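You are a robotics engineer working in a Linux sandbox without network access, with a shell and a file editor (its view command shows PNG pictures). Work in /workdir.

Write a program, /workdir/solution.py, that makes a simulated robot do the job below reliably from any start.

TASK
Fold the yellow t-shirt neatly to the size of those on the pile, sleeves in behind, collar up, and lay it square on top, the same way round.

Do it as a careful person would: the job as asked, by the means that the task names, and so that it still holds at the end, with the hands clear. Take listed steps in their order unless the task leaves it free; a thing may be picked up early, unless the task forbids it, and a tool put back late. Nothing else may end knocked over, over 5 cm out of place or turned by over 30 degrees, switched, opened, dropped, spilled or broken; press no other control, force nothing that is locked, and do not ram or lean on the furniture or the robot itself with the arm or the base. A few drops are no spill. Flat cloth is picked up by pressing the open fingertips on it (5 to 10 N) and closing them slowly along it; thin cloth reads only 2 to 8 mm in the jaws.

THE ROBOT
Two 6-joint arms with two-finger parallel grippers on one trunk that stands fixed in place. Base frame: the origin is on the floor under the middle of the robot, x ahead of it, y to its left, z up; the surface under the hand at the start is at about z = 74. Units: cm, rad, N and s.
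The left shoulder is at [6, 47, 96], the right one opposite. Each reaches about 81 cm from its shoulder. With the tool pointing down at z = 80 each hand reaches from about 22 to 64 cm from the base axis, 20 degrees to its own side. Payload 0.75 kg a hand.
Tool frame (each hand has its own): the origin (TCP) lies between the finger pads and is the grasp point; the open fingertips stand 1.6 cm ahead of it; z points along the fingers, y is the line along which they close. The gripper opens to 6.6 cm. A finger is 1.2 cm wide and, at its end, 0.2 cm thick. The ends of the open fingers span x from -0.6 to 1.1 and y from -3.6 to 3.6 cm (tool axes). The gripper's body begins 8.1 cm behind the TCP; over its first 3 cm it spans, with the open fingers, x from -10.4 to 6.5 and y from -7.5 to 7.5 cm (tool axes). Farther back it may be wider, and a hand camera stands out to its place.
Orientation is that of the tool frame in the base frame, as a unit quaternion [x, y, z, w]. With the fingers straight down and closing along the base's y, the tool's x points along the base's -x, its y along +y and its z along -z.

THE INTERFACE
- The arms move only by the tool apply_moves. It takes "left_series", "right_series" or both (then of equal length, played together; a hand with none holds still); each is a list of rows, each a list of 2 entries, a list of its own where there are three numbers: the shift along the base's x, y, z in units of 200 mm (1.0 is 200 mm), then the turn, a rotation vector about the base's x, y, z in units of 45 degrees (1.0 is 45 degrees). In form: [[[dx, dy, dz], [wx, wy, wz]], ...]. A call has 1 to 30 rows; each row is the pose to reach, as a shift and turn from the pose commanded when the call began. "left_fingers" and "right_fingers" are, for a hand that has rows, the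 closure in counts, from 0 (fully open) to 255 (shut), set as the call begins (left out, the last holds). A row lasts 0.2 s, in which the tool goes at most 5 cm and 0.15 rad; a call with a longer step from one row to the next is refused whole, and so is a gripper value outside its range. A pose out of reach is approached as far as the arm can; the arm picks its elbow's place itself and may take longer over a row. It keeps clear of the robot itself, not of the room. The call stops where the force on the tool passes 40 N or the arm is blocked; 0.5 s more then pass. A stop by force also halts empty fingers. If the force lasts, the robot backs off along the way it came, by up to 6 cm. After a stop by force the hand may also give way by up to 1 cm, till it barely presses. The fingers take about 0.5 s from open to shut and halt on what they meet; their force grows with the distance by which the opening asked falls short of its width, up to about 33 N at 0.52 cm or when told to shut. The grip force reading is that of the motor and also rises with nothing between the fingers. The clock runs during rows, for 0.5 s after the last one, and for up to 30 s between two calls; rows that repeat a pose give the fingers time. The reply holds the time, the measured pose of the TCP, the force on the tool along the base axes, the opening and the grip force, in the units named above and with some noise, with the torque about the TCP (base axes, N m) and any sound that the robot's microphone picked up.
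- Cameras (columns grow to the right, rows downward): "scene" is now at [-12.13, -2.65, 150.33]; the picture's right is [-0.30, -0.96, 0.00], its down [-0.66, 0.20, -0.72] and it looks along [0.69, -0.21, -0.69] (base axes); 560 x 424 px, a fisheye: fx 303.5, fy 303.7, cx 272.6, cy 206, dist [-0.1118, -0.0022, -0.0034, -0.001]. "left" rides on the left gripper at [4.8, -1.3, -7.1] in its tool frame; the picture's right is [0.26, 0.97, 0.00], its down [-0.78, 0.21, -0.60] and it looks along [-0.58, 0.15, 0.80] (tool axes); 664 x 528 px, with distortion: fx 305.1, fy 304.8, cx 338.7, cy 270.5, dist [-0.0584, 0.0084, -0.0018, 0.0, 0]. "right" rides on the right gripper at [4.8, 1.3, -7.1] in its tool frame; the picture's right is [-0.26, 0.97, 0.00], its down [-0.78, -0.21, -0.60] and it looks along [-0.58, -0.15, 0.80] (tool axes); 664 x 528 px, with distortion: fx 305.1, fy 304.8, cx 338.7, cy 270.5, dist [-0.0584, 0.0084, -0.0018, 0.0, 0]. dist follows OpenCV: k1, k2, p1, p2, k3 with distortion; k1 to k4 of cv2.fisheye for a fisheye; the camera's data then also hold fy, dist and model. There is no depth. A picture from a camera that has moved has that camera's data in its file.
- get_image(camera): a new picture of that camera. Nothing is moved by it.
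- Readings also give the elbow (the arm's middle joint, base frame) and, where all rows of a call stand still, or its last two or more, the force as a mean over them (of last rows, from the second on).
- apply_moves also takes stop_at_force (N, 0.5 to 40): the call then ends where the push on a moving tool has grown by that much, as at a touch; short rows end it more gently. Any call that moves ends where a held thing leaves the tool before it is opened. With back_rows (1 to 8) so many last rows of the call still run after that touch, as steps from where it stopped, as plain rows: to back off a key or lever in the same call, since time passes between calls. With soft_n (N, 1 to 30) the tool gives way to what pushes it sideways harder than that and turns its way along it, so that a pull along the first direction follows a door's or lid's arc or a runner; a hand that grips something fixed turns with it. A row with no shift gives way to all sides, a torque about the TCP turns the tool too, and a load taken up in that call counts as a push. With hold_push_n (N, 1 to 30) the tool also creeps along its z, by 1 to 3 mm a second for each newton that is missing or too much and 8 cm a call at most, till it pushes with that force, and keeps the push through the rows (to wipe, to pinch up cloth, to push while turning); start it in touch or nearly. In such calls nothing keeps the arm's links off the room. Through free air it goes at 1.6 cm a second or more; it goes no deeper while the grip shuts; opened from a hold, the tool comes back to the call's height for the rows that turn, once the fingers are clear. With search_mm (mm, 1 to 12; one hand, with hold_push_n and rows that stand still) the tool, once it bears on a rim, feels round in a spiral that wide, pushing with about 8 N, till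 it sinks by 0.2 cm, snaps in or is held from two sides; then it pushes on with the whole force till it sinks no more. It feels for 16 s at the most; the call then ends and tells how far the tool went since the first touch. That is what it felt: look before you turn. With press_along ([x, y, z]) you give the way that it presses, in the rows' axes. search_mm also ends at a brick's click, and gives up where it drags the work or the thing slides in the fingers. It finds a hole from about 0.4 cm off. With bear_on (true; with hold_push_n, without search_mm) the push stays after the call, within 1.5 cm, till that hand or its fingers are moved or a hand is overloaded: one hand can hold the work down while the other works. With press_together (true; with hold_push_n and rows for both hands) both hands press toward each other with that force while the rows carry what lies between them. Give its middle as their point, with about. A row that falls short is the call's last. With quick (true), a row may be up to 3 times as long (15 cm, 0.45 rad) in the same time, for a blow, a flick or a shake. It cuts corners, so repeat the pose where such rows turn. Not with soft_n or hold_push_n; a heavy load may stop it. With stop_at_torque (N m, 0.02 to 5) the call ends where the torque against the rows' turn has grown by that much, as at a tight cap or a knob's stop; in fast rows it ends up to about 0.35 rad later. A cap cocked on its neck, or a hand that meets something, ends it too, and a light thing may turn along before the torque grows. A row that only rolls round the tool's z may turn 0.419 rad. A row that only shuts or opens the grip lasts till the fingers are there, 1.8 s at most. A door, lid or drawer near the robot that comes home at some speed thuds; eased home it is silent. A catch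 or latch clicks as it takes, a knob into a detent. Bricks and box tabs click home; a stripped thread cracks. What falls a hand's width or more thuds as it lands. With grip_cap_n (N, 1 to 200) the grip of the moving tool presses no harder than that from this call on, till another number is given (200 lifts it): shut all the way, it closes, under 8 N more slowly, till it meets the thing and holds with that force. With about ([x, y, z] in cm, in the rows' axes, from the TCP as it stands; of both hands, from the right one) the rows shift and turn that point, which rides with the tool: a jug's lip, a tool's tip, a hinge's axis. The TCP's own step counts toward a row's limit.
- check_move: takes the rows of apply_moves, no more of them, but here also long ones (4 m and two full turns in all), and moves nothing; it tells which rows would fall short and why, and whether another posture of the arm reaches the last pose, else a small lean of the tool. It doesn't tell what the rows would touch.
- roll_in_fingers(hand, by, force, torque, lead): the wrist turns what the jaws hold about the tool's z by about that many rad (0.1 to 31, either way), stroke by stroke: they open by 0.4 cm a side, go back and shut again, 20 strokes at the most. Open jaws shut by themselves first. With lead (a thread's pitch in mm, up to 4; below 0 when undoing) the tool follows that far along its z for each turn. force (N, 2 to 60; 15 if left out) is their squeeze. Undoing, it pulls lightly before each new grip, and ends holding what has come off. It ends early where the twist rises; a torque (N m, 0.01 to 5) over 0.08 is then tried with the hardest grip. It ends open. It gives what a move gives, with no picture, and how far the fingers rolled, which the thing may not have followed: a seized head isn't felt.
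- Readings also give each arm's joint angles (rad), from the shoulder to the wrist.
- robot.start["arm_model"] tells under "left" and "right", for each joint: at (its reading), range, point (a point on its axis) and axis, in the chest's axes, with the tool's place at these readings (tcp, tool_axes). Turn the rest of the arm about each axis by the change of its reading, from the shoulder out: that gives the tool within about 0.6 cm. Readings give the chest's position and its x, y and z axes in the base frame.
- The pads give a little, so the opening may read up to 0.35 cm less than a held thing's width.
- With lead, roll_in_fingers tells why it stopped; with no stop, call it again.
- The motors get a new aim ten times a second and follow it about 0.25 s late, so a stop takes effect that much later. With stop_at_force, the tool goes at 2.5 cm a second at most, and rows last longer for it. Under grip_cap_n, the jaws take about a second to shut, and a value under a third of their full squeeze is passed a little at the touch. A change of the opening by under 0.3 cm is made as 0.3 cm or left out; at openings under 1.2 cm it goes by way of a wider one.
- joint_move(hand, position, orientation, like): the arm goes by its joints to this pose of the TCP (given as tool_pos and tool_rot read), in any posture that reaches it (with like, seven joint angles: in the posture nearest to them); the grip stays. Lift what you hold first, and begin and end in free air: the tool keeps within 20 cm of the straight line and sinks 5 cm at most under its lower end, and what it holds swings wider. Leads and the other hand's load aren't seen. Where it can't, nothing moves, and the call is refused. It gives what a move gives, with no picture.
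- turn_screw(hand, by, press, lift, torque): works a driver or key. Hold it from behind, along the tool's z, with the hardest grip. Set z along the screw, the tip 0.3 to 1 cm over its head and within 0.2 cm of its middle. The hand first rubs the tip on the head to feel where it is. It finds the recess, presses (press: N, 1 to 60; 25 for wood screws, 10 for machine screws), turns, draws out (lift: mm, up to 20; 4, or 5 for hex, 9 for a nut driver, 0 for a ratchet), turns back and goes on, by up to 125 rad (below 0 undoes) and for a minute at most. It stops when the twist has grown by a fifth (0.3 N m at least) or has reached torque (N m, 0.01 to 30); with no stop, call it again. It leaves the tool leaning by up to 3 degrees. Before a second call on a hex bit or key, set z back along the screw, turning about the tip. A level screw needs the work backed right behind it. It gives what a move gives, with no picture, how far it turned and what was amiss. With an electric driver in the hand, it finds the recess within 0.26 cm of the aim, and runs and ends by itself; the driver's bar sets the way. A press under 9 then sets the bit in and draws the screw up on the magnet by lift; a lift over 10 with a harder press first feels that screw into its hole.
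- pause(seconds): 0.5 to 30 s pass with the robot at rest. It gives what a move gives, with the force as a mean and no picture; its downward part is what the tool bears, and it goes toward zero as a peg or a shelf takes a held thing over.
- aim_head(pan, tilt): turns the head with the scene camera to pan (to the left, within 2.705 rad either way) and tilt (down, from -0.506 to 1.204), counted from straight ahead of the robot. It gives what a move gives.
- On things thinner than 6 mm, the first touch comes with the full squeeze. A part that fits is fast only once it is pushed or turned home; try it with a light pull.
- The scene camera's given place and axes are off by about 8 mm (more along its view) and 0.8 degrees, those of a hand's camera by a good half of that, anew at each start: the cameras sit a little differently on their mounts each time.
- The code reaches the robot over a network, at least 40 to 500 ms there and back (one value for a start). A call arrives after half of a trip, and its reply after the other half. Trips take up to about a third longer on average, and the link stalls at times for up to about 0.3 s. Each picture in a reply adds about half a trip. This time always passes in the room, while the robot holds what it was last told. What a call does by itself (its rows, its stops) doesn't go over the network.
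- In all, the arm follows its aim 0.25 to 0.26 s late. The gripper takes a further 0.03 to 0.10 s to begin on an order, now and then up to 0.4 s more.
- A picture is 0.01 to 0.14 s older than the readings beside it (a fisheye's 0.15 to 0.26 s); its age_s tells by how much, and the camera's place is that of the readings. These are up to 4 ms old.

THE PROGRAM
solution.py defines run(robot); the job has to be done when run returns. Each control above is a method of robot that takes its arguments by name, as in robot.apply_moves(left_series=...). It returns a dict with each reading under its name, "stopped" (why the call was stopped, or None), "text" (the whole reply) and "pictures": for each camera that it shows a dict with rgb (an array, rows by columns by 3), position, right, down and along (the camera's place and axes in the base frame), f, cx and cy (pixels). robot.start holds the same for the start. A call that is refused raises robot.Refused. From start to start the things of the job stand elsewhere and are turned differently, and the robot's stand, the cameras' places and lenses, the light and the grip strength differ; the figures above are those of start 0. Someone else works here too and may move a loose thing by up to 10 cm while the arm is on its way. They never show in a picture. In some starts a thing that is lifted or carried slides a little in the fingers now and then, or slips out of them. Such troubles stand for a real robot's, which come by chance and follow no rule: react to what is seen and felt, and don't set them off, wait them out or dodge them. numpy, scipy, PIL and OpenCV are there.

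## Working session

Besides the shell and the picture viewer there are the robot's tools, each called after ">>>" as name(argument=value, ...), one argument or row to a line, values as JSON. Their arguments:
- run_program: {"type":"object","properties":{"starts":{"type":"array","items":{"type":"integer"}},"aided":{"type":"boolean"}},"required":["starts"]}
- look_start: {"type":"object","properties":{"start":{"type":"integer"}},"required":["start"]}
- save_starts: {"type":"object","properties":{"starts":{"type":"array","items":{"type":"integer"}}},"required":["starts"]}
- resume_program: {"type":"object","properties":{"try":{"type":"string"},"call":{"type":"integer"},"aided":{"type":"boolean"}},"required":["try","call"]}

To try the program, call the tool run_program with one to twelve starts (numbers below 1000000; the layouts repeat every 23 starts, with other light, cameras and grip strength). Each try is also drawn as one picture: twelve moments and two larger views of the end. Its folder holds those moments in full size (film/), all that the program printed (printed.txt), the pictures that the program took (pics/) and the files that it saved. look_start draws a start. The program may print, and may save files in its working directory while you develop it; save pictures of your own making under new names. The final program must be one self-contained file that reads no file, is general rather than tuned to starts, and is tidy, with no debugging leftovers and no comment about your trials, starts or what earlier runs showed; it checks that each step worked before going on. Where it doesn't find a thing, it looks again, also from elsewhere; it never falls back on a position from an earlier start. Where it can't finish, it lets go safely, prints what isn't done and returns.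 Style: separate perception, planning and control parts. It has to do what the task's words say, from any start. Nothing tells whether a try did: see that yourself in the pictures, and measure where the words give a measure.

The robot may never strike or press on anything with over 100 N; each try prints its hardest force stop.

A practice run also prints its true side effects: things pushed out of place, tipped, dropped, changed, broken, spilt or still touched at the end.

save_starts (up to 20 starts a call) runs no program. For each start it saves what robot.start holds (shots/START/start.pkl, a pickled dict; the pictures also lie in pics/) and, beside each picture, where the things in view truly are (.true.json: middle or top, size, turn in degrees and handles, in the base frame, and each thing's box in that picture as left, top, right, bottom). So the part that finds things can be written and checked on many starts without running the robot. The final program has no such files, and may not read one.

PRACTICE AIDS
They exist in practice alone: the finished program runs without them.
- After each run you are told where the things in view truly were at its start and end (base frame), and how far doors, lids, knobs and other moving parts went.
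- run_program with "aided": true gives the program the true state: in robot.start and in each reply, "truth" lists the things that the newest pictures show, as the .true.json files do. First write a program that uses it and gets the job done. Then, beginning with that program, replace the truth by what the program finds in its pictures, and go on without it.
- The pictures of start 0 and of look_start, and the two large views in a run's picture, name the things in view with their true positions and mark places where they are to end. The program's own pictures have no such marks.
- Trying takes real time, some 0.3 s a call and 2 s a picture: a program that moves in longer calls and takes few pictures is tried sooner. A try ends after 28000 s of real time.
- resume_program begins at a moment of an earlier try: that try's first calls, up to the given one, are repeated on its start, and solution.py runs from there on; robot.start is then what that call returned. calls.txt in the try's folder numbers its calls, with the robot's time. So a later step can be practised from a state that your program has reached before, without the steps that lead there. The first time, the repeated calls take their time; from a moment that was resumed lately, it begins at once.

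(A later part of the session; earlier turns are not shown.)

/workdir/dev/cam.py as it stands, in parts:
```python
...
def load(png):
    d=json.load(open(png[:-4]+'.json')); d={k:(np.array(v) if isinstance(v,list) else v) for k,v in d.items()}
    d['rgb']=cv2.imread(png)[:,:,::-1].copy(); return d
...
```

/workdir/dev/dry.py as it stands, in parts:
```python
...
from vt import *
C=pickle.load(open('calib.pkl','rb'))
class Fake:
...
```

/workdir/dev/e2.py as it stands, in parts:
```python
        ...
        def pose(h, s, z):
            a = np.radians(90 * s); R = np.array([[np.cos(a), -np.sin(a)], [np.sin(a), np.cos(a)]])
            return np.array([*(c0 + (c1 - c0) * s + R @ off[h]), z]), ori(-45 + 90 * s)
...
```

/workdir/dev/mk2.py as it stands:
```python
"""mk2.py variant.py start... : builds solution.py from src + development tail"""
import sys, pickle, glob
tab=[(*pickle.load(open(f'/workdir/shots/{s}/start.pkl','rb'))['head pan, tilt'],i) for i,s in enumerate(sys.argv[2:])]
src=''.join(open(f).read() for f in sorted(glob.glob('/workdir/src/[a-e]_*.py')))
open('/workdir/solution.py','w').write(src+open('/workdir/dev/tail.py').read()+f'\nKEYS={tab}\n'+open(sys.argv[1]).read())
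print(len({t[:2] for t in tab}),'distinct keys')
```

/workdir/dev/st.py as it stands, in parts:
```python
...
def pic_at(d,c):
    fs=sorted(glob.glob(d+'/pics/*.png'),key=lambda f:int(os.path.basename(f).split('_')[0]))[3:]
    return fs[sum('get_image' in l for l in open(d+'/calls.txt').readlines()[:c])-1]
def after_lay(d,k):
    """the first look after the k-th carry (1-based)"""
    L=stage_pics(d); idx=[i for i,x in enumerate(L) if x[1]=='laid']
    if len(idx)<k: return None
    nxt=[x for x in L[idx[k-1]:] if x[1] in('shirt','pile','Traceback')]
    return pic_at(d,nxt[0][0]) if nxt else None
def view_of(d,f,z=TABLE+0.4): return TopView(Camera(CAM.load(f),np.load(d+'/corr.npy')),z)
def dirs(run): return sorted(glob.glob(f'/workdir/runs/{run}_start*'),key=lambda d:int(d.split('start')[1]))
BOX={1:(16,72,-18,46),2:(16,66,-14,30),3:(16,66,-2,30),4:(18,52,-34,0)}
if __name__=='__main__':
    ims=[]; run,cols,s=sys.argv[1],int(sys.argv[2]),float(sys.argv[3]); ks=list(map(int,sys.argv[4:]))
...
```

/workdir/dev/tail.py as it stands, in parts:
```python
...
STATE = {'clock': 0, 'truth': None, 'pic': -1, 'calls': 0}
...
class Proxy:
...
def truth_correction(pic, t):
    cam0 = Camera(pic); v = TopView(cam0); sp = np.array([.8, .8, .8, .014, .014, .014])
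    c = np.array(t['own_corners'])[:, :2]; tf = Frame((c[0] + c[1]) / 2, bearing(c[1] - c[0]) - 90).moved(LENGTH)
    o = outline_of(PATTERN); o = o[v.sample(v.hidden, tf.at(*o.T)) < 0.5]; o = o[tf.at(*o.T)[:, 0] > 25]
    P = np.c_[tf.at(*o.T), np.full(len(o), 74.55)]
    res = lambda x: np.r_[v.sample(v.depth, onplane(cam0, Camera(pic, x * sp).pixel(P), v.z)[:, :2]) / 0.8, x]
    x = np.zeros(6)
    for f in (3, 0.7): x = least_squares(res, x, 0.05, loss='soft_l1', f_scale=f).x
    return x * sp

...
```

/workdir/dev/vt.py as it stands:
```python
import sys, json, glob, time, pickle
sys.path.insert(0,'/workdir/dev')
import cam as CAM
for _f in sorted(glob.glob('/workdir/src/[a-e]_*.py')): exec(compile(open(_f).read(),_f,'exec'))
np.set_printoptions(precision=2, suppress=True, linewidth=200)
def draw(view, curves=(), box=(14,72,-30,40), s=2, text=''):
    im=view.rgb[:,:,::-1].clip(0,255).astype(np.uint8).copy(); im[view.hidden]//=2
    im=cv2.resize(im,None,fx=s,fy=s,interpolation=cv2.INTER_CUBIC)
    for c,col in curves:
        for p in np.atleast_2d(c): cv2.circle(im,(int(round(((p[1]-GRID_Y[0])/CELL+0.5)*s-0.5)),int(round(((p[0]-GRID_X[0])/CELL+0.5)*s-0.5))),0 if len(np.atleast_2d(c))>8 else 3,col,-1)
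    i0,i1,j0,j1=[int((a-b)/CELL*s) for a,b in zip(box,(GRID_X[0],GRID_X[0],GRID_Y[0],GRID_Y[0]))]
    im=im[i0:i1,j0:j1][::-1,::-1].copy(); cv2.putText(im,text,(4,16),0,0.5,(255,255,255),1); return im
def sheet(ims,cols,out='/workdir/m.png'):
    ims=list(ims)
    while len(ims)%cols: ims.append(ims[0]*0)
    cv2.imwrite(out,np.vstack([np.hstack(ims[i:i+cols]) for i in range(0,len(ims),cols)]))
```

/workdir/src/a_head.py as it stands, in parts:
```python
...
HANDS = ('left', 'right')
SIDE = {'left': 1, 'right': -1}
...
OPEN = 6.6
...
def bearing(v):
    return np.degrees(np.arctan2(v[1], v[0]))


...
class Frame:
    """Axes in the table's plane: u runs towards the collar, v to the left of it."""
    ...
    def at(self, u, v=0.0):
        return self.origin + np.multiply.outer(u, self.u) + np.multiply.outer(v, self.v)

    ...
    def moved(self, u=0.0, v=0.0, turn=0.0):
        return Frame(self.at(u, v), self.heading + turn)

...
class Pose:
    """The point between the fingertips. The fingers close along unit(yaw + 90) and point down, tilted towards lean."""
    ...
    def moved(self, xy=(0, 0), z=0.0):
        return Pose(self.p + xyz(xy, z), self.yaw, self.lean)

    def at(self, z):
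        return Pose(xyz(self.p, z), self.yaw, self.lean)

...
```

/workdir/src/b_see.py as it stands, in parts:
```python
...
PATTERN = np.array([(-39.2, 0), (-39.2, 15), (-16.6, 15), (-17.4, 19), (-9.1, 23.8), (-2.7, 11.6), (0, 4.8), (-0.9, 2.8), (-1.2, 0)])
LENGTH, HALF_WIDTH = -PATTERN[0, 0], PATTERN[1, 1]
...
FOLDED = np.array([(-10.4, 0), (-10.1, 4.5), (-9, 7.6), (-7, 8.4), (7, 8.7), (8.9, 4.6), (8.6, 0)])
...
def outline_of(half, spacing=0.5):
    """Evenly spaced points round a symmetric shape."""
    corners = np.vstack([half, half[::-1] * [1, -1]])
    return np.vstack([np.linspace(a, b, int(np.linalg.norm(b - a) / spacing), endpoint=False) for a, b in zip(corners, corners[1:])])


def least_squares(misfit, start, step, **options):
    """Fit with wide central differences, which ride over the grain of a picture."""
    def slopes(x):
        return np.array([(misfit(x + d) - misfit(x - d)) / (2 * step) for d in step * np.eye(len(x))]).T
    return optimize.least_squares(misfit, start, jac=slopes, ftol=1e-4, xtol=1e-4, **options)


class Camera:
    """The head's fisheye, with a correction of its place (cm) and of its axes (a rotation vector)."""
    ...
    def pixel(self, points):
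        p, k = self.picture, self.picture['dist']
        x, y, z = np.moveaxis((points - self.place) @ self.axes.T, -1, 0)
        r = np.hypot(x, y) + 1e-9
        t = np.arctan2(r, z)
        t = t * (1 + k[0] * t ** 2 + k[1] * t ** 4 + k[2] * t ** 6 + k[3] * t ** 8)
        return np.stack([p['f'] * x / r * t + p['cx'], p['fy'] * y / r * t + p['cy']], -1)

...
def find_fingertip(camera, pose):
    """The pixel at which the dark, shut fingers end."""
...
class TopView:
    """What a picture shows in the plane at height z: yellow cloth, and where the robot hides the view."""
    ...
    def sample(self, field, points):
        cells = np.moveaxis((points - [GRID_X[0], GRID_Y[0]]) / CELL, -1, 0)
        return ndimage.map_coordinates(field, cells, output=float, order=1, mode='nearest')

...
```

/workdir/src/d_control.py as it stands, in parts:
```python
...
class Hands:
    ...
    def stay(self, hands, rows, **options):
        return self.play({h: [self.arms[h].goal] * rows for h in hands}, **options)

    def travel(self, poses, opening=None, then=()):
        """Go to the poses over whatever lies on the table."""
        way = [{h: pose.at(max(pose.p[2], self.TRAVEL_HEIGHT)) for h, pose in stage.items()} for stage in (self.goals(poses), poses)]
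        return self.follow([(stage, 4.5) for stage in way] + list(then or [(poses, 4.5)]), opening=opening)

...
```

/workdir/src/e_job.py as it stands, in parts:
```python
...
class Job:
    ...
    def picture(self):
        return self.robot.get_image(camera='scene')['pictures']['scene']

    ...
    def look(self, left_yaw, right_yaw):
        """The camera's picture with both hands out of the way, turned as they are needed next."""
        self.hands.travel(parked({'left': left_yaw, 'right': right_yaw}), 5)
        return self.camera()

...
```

View /workdir/m0.png

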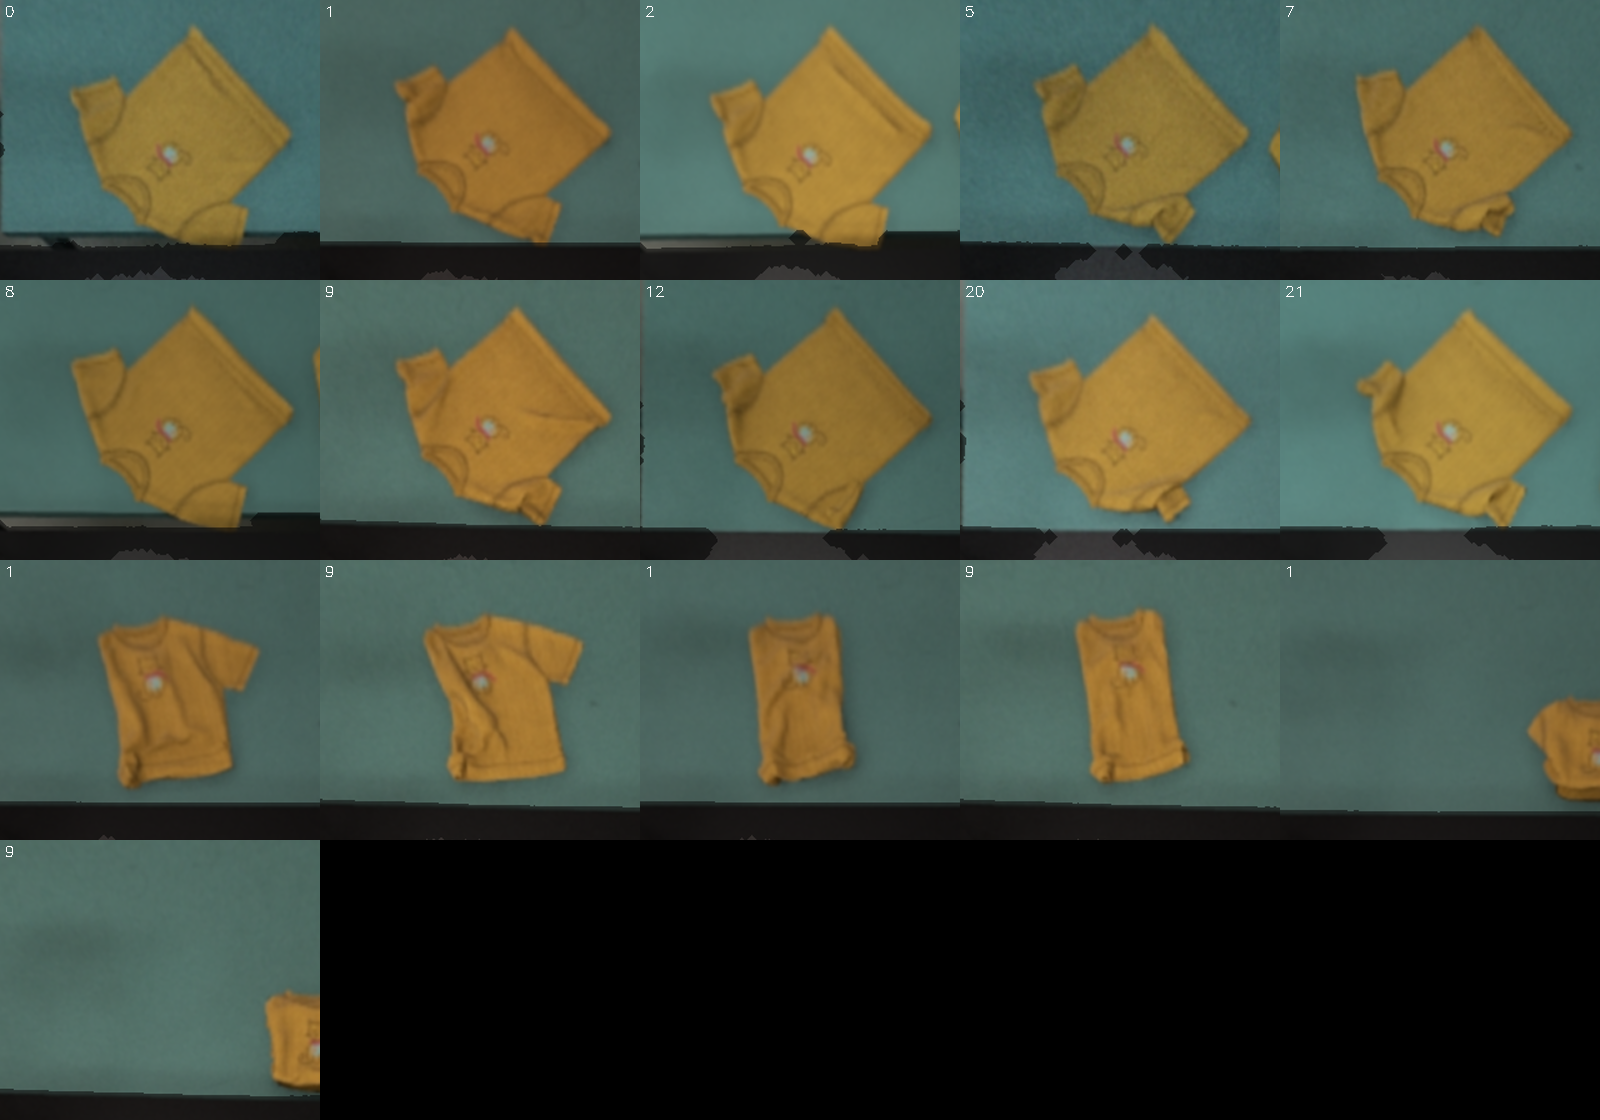

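View /workdir/m.png

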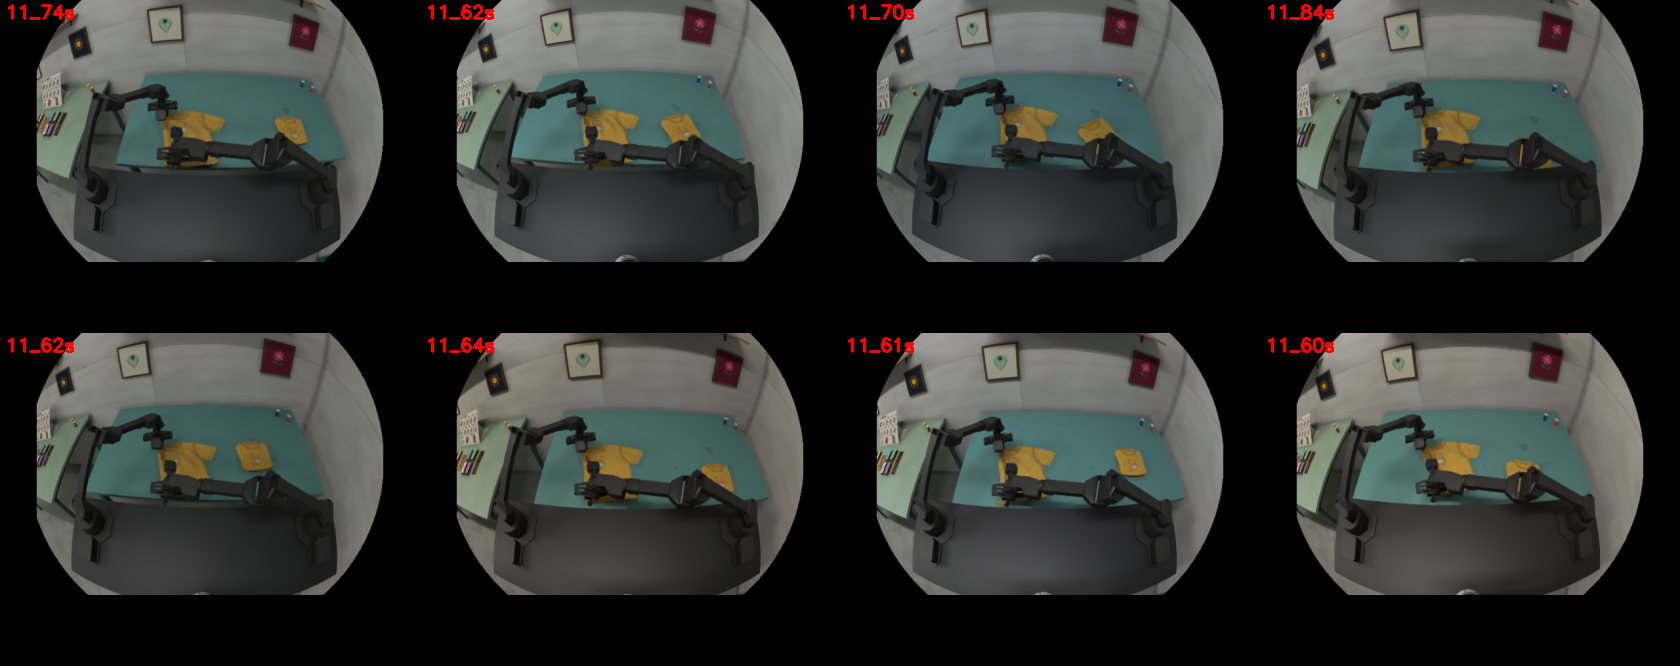

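```bash
cd /workdir/dev && python - <<'EOF'
from st import *
ims=[]
for s in (1,9):
    d=f'/workdir/runs/019_start{s}'
    a=cv2.imread(glob.glob(d+'/pics/1*_right.png')[-1])
    f=after_lay(d,4); b=draw(view_of(d,f,78.5),box=(16,52,-36,2),s=3.667)
    f=after_lay(d,3); c=draw(view_of(d,f),box=(20,64,-2,28),s=3)
    ims.append(np.hstack([c[:528],b[:528],a]))
cv2.imwrite('/workdir/m.png',np.vstack(ims))
EOF
```

```text
(no output)
```

View /workdir/m.png

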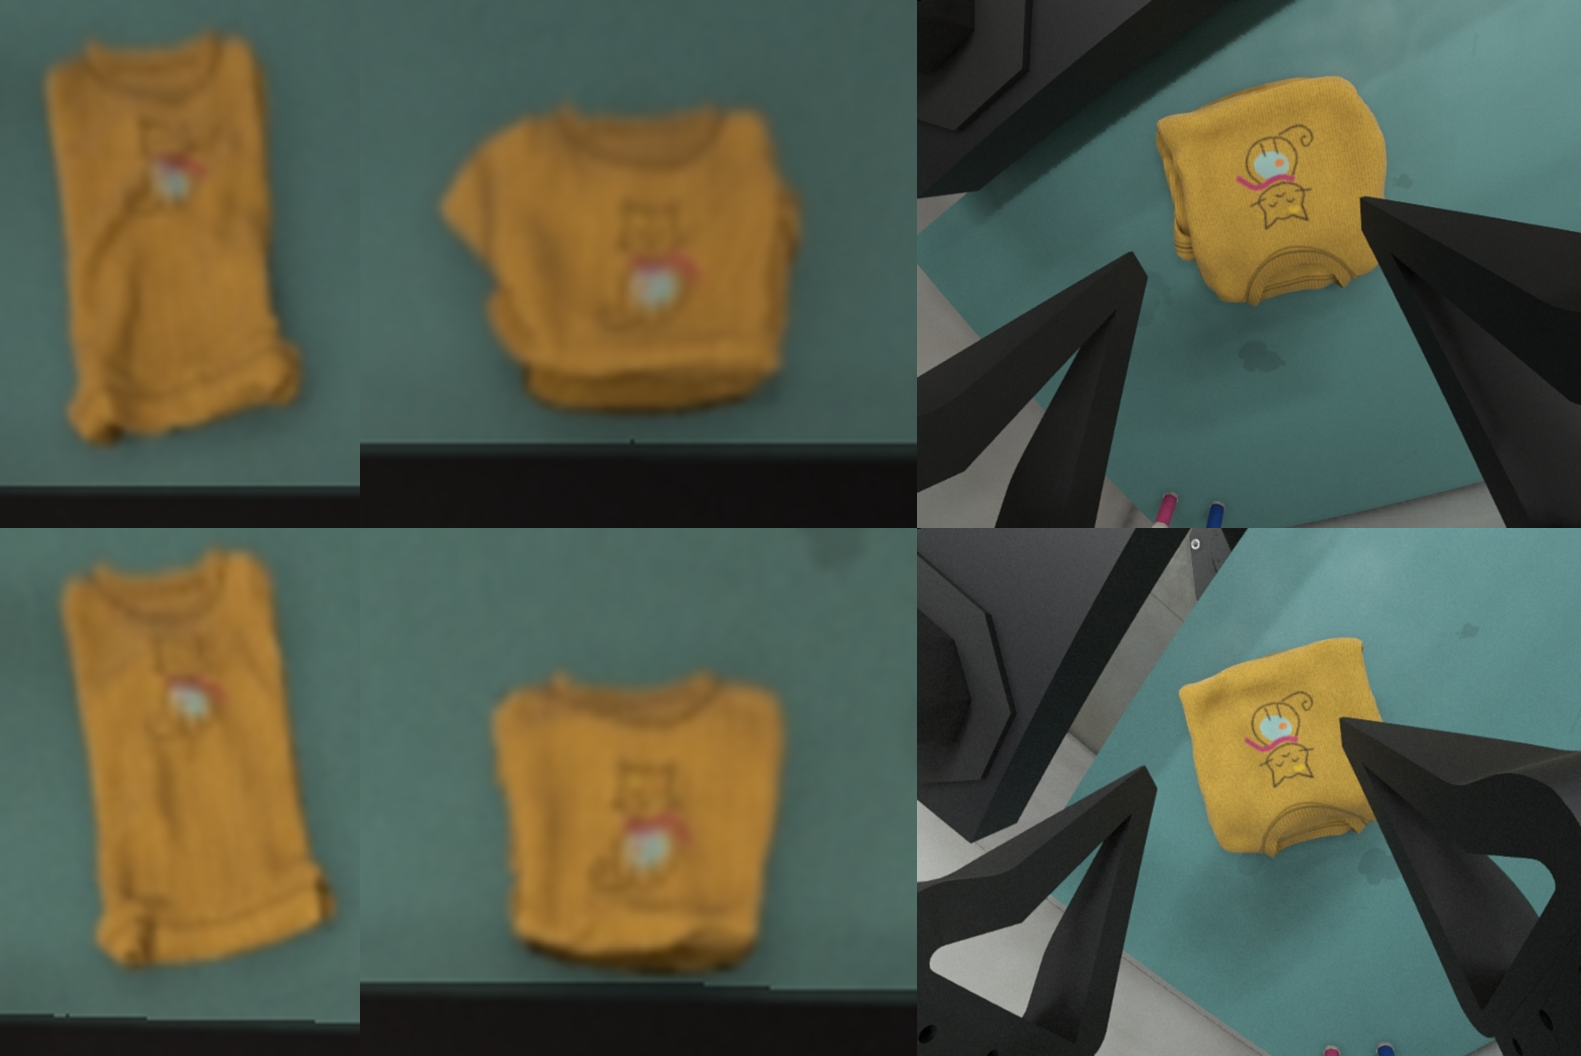

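```bash
cd /workdir/dev && grep -h END ../runs/019_start9/log.txt | cut -c100-700; cat > v5.py <<'EOF'
from st import *
C=pickle.load(open('calib.pkl','rb'))
def onplane(cam, uv, z):
    p = cam.picture; K = np.array([[p['f'], 0, p['cx']], [0, p['fy'], p['cy']], [0, 0, 1]])
    n = cv2.fisheye.undistortPoints(np.asarray(uv, float).reshape(-1, 1, 2), K, np.array(p['dist'], float)).reshape(-1, 2)
    d = np.c_[n, np.ones(len(n))] @ cam.axes
    return cam.place + d * ((z - cam.place[2]) / d[:, 2:])
def true_corr(pic,T):
    cam0=Camera(pic); sp=np.array([.9,.4,.8,.008,.008,.008]); items=[]
    c=np.array(T[0]['own_corners'])[:,:2]; tf=Frame((c[0]+c[1])/2,bearing(c[1]-c[0])-90).moved(LENGTH)
    tp=max(T[1:],key=lambda t:t['centre'][2]); pf=Frame(tp['centre'][:2],tp['yaw']+90).moved(-0.2,0.1,0.4)
    for fr,o,z in ((tf,outline_of(PATTERN),74.55),(pf,outline_of(FOLDED),77.45)):
        v=TopView(cam0,z); P=fr.at(*o.T); P=P[(v.sample(v.hidden,P)<0.5)&(P[:,0]>25)]; items.append((v,np.c_[P,np.full(len(P),z)]))
    res=lambda x: np.r_[np.concatenate([v.sample(v.depth,onplane(cam0,Camera(pic,x*sp).pixel(P),v.z)[:,:2]) for v,P in items])/0.8,x]
    x=np.zeros(6)
    for f in (3,0.7): x=least_squares(res,x,0.05,loss='soft_l1',f_scale=f).x
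    return x*sp
if __name__=='__main__':
    rows=[]; R=[]; out={}
    for d in dirs('019'):
        s=int(d.split('start')[1]); pics=[CAM.load(pic_at(d,c)) for c in (4,7,9)]
        x=true_corr(pics[2],C[s][1]); out[s]=x; S=pickle.load(open(d+'/sightings.pkl','rb')); ims=[]; r=[]
        for k,(p,uv) in enumerate(S):
            cam=Camera(pics[k//2],x); pr=cam.pixel(p); r.append((onplane(cam,uv,p[2])[0]-p)[:2])
            im=cv2.resize(cv2.getRectSubPix(cam.picture['rgb'][:,:,::-1].copy(),(31,21),tuple(map(float,pr))),None,fx=6,fy=6,interpolation=cv2.INTER_CUBIC)
            im=np.uint8(np.clip(im*1.7,0,255)); cv2.circle(im,(93,63),2,(0,255,0),-1); cv2.circle(im,tuple(np.int32((uv-pr)*6+(93,63))),2,(0,0,255),-1); ims.append(im)
        cv2.putText(ims[0],str(s),(3,15),0,0.5,(255,255,255),1); rows+=ims; R.append(np.ravel(r)); print(s,np.ravel(r).round(1),(x*[1,1,1,57,57,57]).round(1))
    print(np.median(R,0),np.std(R,0)); sheet(rows,8); pickle.dump(out,open('corr019.pkl','wb'))
EOF
python v5.py
```

```text
{'centre': [38.3, -29.6, 79.6], 'corners': [[36.3, -18.0, 79.9], [26.6, -31.9, 79.7], [40.3, -41.7, 78.8], [49.9, -25.7, 78.5]], 'top_z': 81.5, 'lies_open': 0.3, 'neck': [46.7, -34.5, 78.2]}
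0 [-1.7 -0.1  3.3 -2.1 -1.7 -0.2  3.2 -1.3] [1.3 0.3 0.1 0.2 0.  0.5]
1 [-0.6 -0.2  0.7 -0.7 -0.8 -0.3 -0.9 -1. ] [ 0.9 -0.   0.1  0.  -0.5  0.1]
2 [ 1.2  0.3 -0.4 -0.3  1.1  0.7 -0.3 -0.6] [-0.2  0.2  0.9  0.3  0.5  0.6]
5 [-0.8  0.1  0.5 -0.8 -0.8 -0.   0.5 -0.5] [-0.1 -0.3  0.8 -0.3  1.   0.4]
7 [ 0.   0.5  0.5 -0.8  0.   0.5  0.5 -0.7] [ 0.5  0.1 -0.9  0.6  0.  -0.4]
8 [ 0.2  0.2  0.2 -0.4  0.   0.2  0.4 -0.1] [ 1.5 -0.2  0.3 -0.5  0.6  0.3]
9 [-0.7  0.   2.  -0.8 -0.8  0.1  2.  -0.4] [-0.8  0.2  1.5  0.6  0.3  0.8]
11 [-0.4  0.4 -0.8 -0.2 -0.2  0.3 -0.8 -0.6] [ 0.7  0.  -0.5  0.4  0.2 -0.5]
12 [ 0.3  0.2  1.3 -1.1  0.1  0.3  1.4 -0.9] [ 2.2  0.2 -0.1  0.4  0.2  0.5]
13 [ 2.5  1.2  0.  -0.3  2.7  1.7  0.4 -0.3] [-0.6 -0.1  0.7 -0.6  0.4 -0. ]
20 [ 0.4  0.1  1.1 -1.3 -0.  -0.   1.1 -1. ] [ 1.  -0.2  0.8 -0.5 -0.1 -0.1]
21 [ 0.9  0.9  0.9 -0.5  0.9  1.   1.3 -0.7] [ 0.   0.2  0.3  0.4 -0.  -0.3]
[ 0.1   0.21  0.6  -0.74  0.01  0.25  0.53 -0.62] [1.05 0.38 1.04 0.51 1.08 0.53 1.12 0.32]
```

View /workdir/m.png

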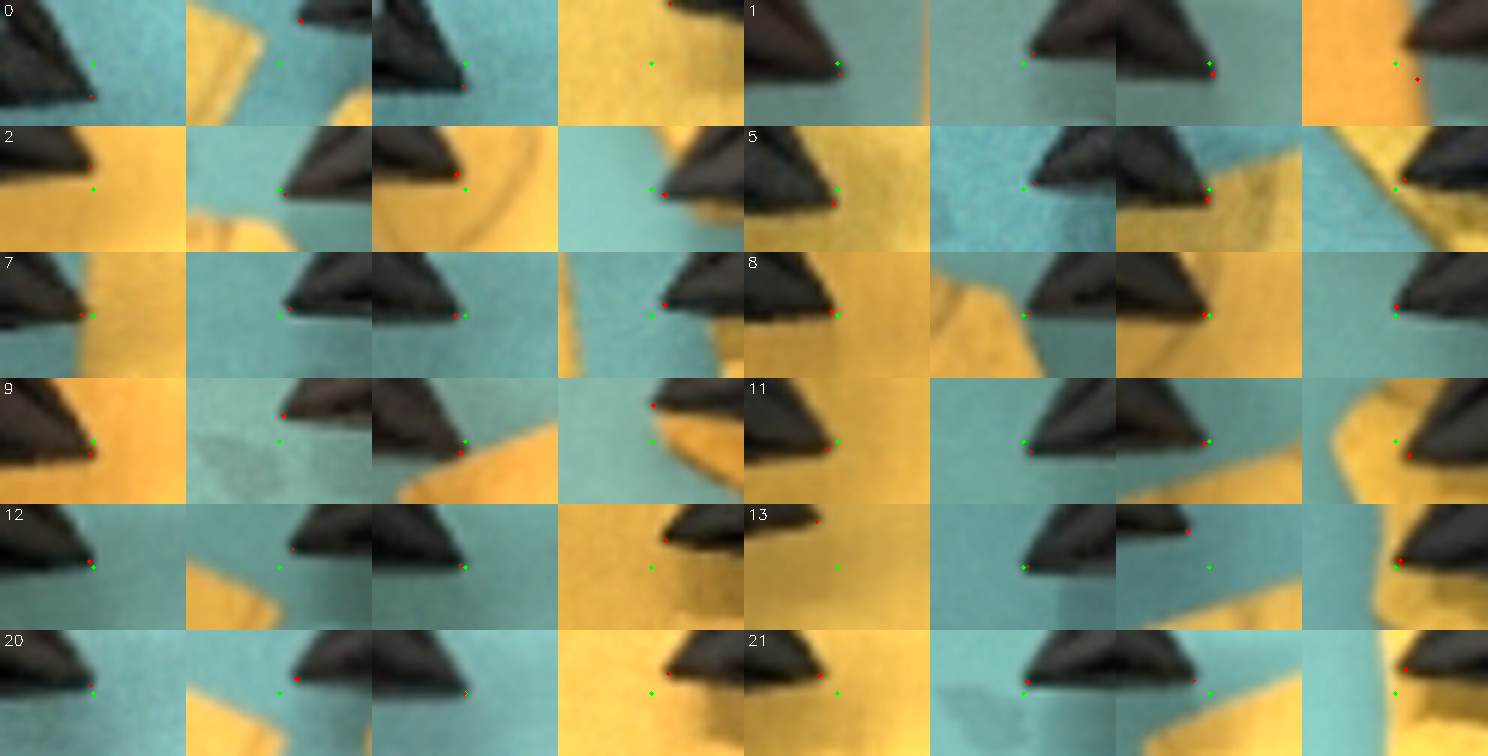

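```bash
cd /workdir/dev && cat > w2.py <<'EOF'
USE_TRUTH = False
POSTURES = [((40,20,82),-90,(0,0)), ((54,25,82),-90,(0,0)), ((36,38,82),-90,(0,0)), ((38,12,82),0,(0,0)), ((40,20,82),40,(0,0)),
  ((40,20,82),-90,(0,-35)), ((40,12,82),-90,(0,-65)), ((40,30,82),-90,(0,25)), ((35,25,82),-90,(-30,0)), ((35,25,82),-10,(-25,-25)),
  ((42,15,82),0,(0,-35)), ((42,15,82),80,(0,-35)), ((40,20,98),-90,(0,-30)), ((32,12,82),-90,(0,-50))]
def run(robot):
    import pickle
    job = Job(Proxy(robot)); H = job.hands; job.robot.aim_head(pan=0.0, tilt=0.9); out = []
    pic = job.look(-90, 90).picture; base = (pic, STATE['truth'])
    for k, (p, yaw, lean) in enumerate(POSTURES):
        H.travel({h: Pose(np.array(p) * [1, SIDE[h], 1], SIDE[h] * yaw, np.array(lean) * [1, SIDE[h]]) for h in HANDS}, 0)
        H.stay(HANDS, 2)
        r = job.robot.get_image(camera='scene')
        item = {'reply': {k: v for k, v in r.items() if k != 'text'}, 'arms': {h: (a.pose.p, a.pose.yaw, a.pose.lean, a.angles) for h, a in H.arms.items()}}
        if k in (0, 3, 5, 13):
            H.stay(HANDS, 2, opening=OPEN)
            item['hand'] = {h: job.robot.get_image(camera=h)['pictures'][h] for h in HANDS}
        out.append(item)
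    pickle.dump((base, out, {k: v for k, v in robot.start.items() if k != 'pictures'}), open('data.pkl', 'wb'))
EOF
python mk2.py w2.py 0
```

```text
1 distinct keys
```

>>> run_program(
  starts=[0,2,5,9,12,13,20,21],
  aided=true,
)

```text
start 0: the program ran to its end; ended at 96 s after 58 calls; force stops 0; side effects: none; picture: runs/020_start0/film.png
truly, at the start (base frame, cm): yellow t-shirt middle [50.6, -11.0, 74.2], its own corners (two of the hem, then the upper outer ends) [[30.1, -26.1, 74.2], [30.1, 4.1, 74.3], [60.7, 12.0, 74.3], [60.7, -34.0, 74.3]], the middle of its top edge [68.6, -11.0, 74.2], 100% lying open; folded yellow t-shirt middle [45.3, -44.9, 77.0], turned -90.0 degrees; folded yellow t-shirt middle [45.9, -45.5, 75.0], turned -93.0 degrees
truly, at the end (base frame, cm): yellow t-shirt middle [50.6, -11.0, 74.2], its own corners (two of the hem, then the upper outer ends) [[30.1, -26.1, 74.2], [30.1, 4.1, 74.3], [60.7, 12.0, 74.3], [60.7, -34.0, 74.3]], the middle of its top edge [68.6, -11.0, 74.2], 100% lying open; folded yellow t-shirt middle [45.3, -44.9, 77.0], turned -90.0 degrees; folded yellow t-shirt middle [45.9, -45.5, 75.0], turned -93.0 degrees

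start 2: the program ran to its end; ended at 74 s after 58 calls; force stops 0; side effects: none; picture: runs/020_start2/film.png
truly, at the start (base frame, cm): yellow t-shirt middle [50.6, 9.0, 74.2], its own corners (two of the hem, then the upper outer ends) [[30.1, -6.1, 74.2], [30.1, 24.1, 74.3], [60.7, 32.0, 74.3], [60.7, -14.0, 74.3]], the middle of its top edge [68.6, 9.0, 74.2], 100% lying open; folded yellow t-shirt middle [44.1, -27.0, 77.0], turned -72.0 degrees; folded yellow t-shirt middle [44.8, -27.1, 75.0], turned -74.0 degrees
truly, at the end (base frame, cm): yellow t-shirt middle [50.6, 9.0, 74.2], its own corners (two of the hem, then the upper outer ends) [[30.1, -6.1, 74.2], [30.1, 24.1, 74.3], [60.7, 32.0, 74.3], [60.7, -14.0, 74.3]], the middle of its top edge [68.6, 9.0, 74.2], 100% lying open; folded yellow t-shirt middle [44.1, -27.0, 77.0], turned -72.0 degrees; folded yellow t-shirt middle [44.8, -27.1, 75.0], turned -74.0 degrees

start 5: the program ran to its end; ended at 89 s after 58 calls; force stops 0; side effects: none; picture: runs/020_start5/film.png
truly, at the start (base frame, cm): yellow t-shirt middle [45.6, 9.0, 74.2], its own corners (two of the hem, then the upper outer ends) [[25.1, -6.1, 74.2], [25.1, 24.1, 74.3], [55.7, 32.0, 74.3], [55.7, -14.0, 74.3]], the middle of its top edge [63.6, 9.0, 74.2], 100% lying open; folded yellow t-shirt middle [39.4, -26.5, 77.0], turned -60.0 degrees; folded yellow t-shirt middle [40.1, -26.8, 75.0], turned -63.0 degrees
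truly, at the end (base frame, cm): yellow t-shirt middle [45.6, 9.0, 74.2], its own corners (two of the hem, then the upper outer ends) [[25.1, -6.1, 74.2], [25.1, 24.1, 74.3], [55.7, 32.0, 74.3], [55.7, -14.0, 74.3]], the middle of its top edge [63.6, 9.0, 74.2], 100% lying open; folded yellow t-shirt middle [39.4, -26.5, 77.0], turned -60.0 degrees; folded yellow t-shirt middle [40.1, -26.8, 75.0], turned -63.0 degrees

start 9: the program ran to its end; ended at 82 s after 58 calls; force stops 0; side effects: none; picture: runs/020_start9/film.png
truly, at the start (base frame, cm): yellow t-shirt middle [45.6, 4.0, 74.2], its own corners (two of the hem, then the upper outer ends) [[25.1, -11.1, 74.2], [25.1, 19.1, 74.3], [55.7, 27.0, 74.3], [55.7, -19.0, 74.3]], the middle of its top edge [63.6, 4.0, 74.2], 100% lying open; folded yellow t-shirt middle [39.4, -30.7, 77.0], turned -120.0 degrees; folded yellow t-shirt middle [39.0, -31.4, 75.0], turned -122.0 degrees
truly, at the end (base frame, cm): yellow t-shirt middle [45.6, 4.0, 74.2], its own corners (two of the hem, then the upper outer ends) [[25.1, -11.1, 74.2], [25.1, 19.1, 74.3], [55.7, 27.0, 74.3], [55.7, -19.0, 74.3]], the middle of its top edge [63.6, 4.0, 74.2], 100% lying open; folded yellow t-shirt middle [39.4, -30.7, 77.0], turned -120.0 degrees; folded yellow t-shirt middle [39.0, -31.4, 75.0], turned -122.0 degrees

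start 12: the program ran to its end; ended at 76 s after 58 calls; force stops 0; side effects: none; picture: runs/020_start12/film.png
truly, at the start (base frame, cm): yellow t-shirt middle [45.6, -11.0, 74.2], its own corners (two of the hem, then the upper outer ends) [[25.1, -26.1, 74.2], [25.1, 4.1, 74.3], [55.7, 12.0, 74.3], [55.7, -34.0, 74.3]], the middle of its top edge [63.6, -11.0, 74.2], 100% lying open; folded yellow t-shirt middle [35.1, -45.9, 77.0], turned -90.0 degrees; folded yellow t-shirt middle [35.7, -46.5, 75.0], turned -93.0 degrees
truly, at the end (base frame, cm): yellow t-shirt middle [45.6, -11.0, 74.2], its own corners (two of the hem, then the upper outer ends) [[25.1, -26.1, 74.2], [25.1, 4.1, 74.3], [55.7, 12.0, 74.3], [55.7, -34.0, 74.3]], the middle of its top edge [63.6, -11.0, 74.2], 100% lying open; folded yellow t-shirt middle [35.1, -45.9, 77.0], turned -90.0 degrees; folded yellow t-shirt middle [35.7, -46.5, 75.0], turned -93.0 degrees

start 13: the program ran to its end; ended at 70 s after 58 calls; force stops 0; side effects: none; picture: runs/020_start13/film.png
truly, at the start (base frame, cm): yellow t-shirt middle [40.6, 9.0, 74.2], its own corners (two of the hem, then the upper outer ends) [[20.1, -6.1, 74.2], [20.1, 24.1, 74.3], [50.7, 32.0, 74.3], [50.7, -14.0, 74.3]], the middle of its top edge [58.6, 9.0, 74.2], 100% lying open; folded yellow t-shirt middle [39.4, -27.5, 77.0], turned -100.0 degrees; folded yellow t-shirt middle [39.7, -28.3, 75.0], turned -103.0 degrees
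truly, at the end (base frame, cm): yellow t-shirt middle [40.6, 9.0, 74.2], its own corners (two of the hem, then the upper outer ends) [[20.1, -6.1, 74.2], [20.1, 24.1, 74.3], [50.7, 32.0, 74.3], [50.7, -14.0, 74.3]], the middle of its top edge [58.6, 9.0, 74.2], 100% lying open; folded yellow t-shirt middle [39.4, -27.5, 77.0], turned -100.0 degrees; folded yellow t-shirt middle [39.7, -28.3, 75.0], turned -103.0 degrees

start 20: the program ran to its end; ended at 68 s after 58 calls; force stops 0; side effects: none; picture: runs/020_start20/film.png
truly, at the start (base frame, cm): yellow t-shirt middle [45.6, -11.0, 74.2], its own corners (two of the hem, then the upper outer ends) [[25.1, -26.1, 74.2], [25.1, 4.1, 74.3], [55.7, 12.0, 74.3], [55.7, -34.0, 74.3]], the middle of its top edge [63.6, -11.0, 74.2], 100% lying open; folded yellow t-shirt middle [46.9, -47.7, 77.0], turned -92.0 degrees; folded yellow t-shirt middle [47.4, -48.4, 75.0], turned -94.0 degrees
truly, at the end (base frame, cm): yellow t-shirt middle [45.6, -11.0, 74.2], its own corners (two of the hem, then the upper outer ends) [[25.1, -26.1, 74.2], [25.1, 4.1, 74.3], [55.7, 12.0, 74.3], [55.7, -34.0, 74.3]], the middle of its top edge [63.6, -11.0, 74.2], 100% lying open; folded yellow t-shirt middle [46.9, -47.7, 77.0], turned -92.0 degrees; folded yellow t-shirt middle [47.4, -48.4, 75.0], turned -94.0 degrees

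start 21: the program ran to its end; ended at 67 s after 58 calls; force stops 0; side effects: none; picture: runs/020_start21/film.png
truly, at the start (base frame, cm): yellow t-shirt middle [45.6, 4.0, 74.2], its own corners (two of the hem, then the upper outer ends) [[25.1, -11.1, 74.2], [25.1, 19.1, 74.3], [55.7, 27.0, 74.3], [55.7, -19.0, 74.3]], the middle of its top edge [63.6, 4.0, 74.2], 100% lying open; folded yellow t-shirt middle [35.4, -27.4, 77.0], turned -100.0 degrees; folded yellow t-shirt middle [35.7, -28.2, 75.0], turned -103.0 degrees
truly, at the end (base frame, cm): yellow t-shirt middle [45.6, 4.0, 74.2], its own corners (two of the hem, then the upper outer ends) [[25.1, -11.1, 74.2], [25.1, 19.1, 74.3], [55.7, 27.0, 74.3], [55.7, -19.0, 74.3]], the middle of its top edge [63.6, 4.0, 74.2], 100% lying open; folded yellow t-shirt middle [35.4, -27.4, 77.0], turned -100.0 degrees; folded yellow t-shirt middle [35.7, -28.2, 75.0], turned -103.0 degrees
```

```bash
cd /workdir/dev && cat > v6.py <<'EOF'
from v5 import *
DATA={}
for d in dirs('020'):
    s=int(d.split('start')[1]); (pic,T),out,st=pickle.load(open(d+'/data.pkl','rb'))
    DATA[s]=(true_corr(pic,C[s][1]),out,st,pic)
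if __name__=='__main__':
    rows=[]
    for s in (0,13,9):
      x,out,st,_=DATA[s]
      for h in HANDS:
        for k,it in enumerate(out):
            cam=Camera(it['reply']['pictures']['scene'],x); pose=Pose(*it['arms'][h][:3]); pr=cam.pixel(pose.p); uv=find_fingertip(cam,pose)
            im=cv2.resize(cv2.getRectSubPix(cam.picture['rgb'][:,:,::-1].copy(),(41,51),tuple(map(float,pr))),None,fx=3,fy=3,interpolation=cv2.INTER_CUBIC)
            im=np.uint8(np.clip(im*1.7,0,255)); cv2.circle(im,(61,76),2,(0,255,0),-1); cv2.circle(im,tuple(np.int32((uv-pr)*3+(61,76))),2,(0,0,255),-1)
            cv2.putText(im,f'{s}{h[0]}{k}',(3,15),0,0.45,(255,255,255),1); rows.append(im)
    sheet(rows,14)
EOF
python v6.py
```

```text
(no output)
```

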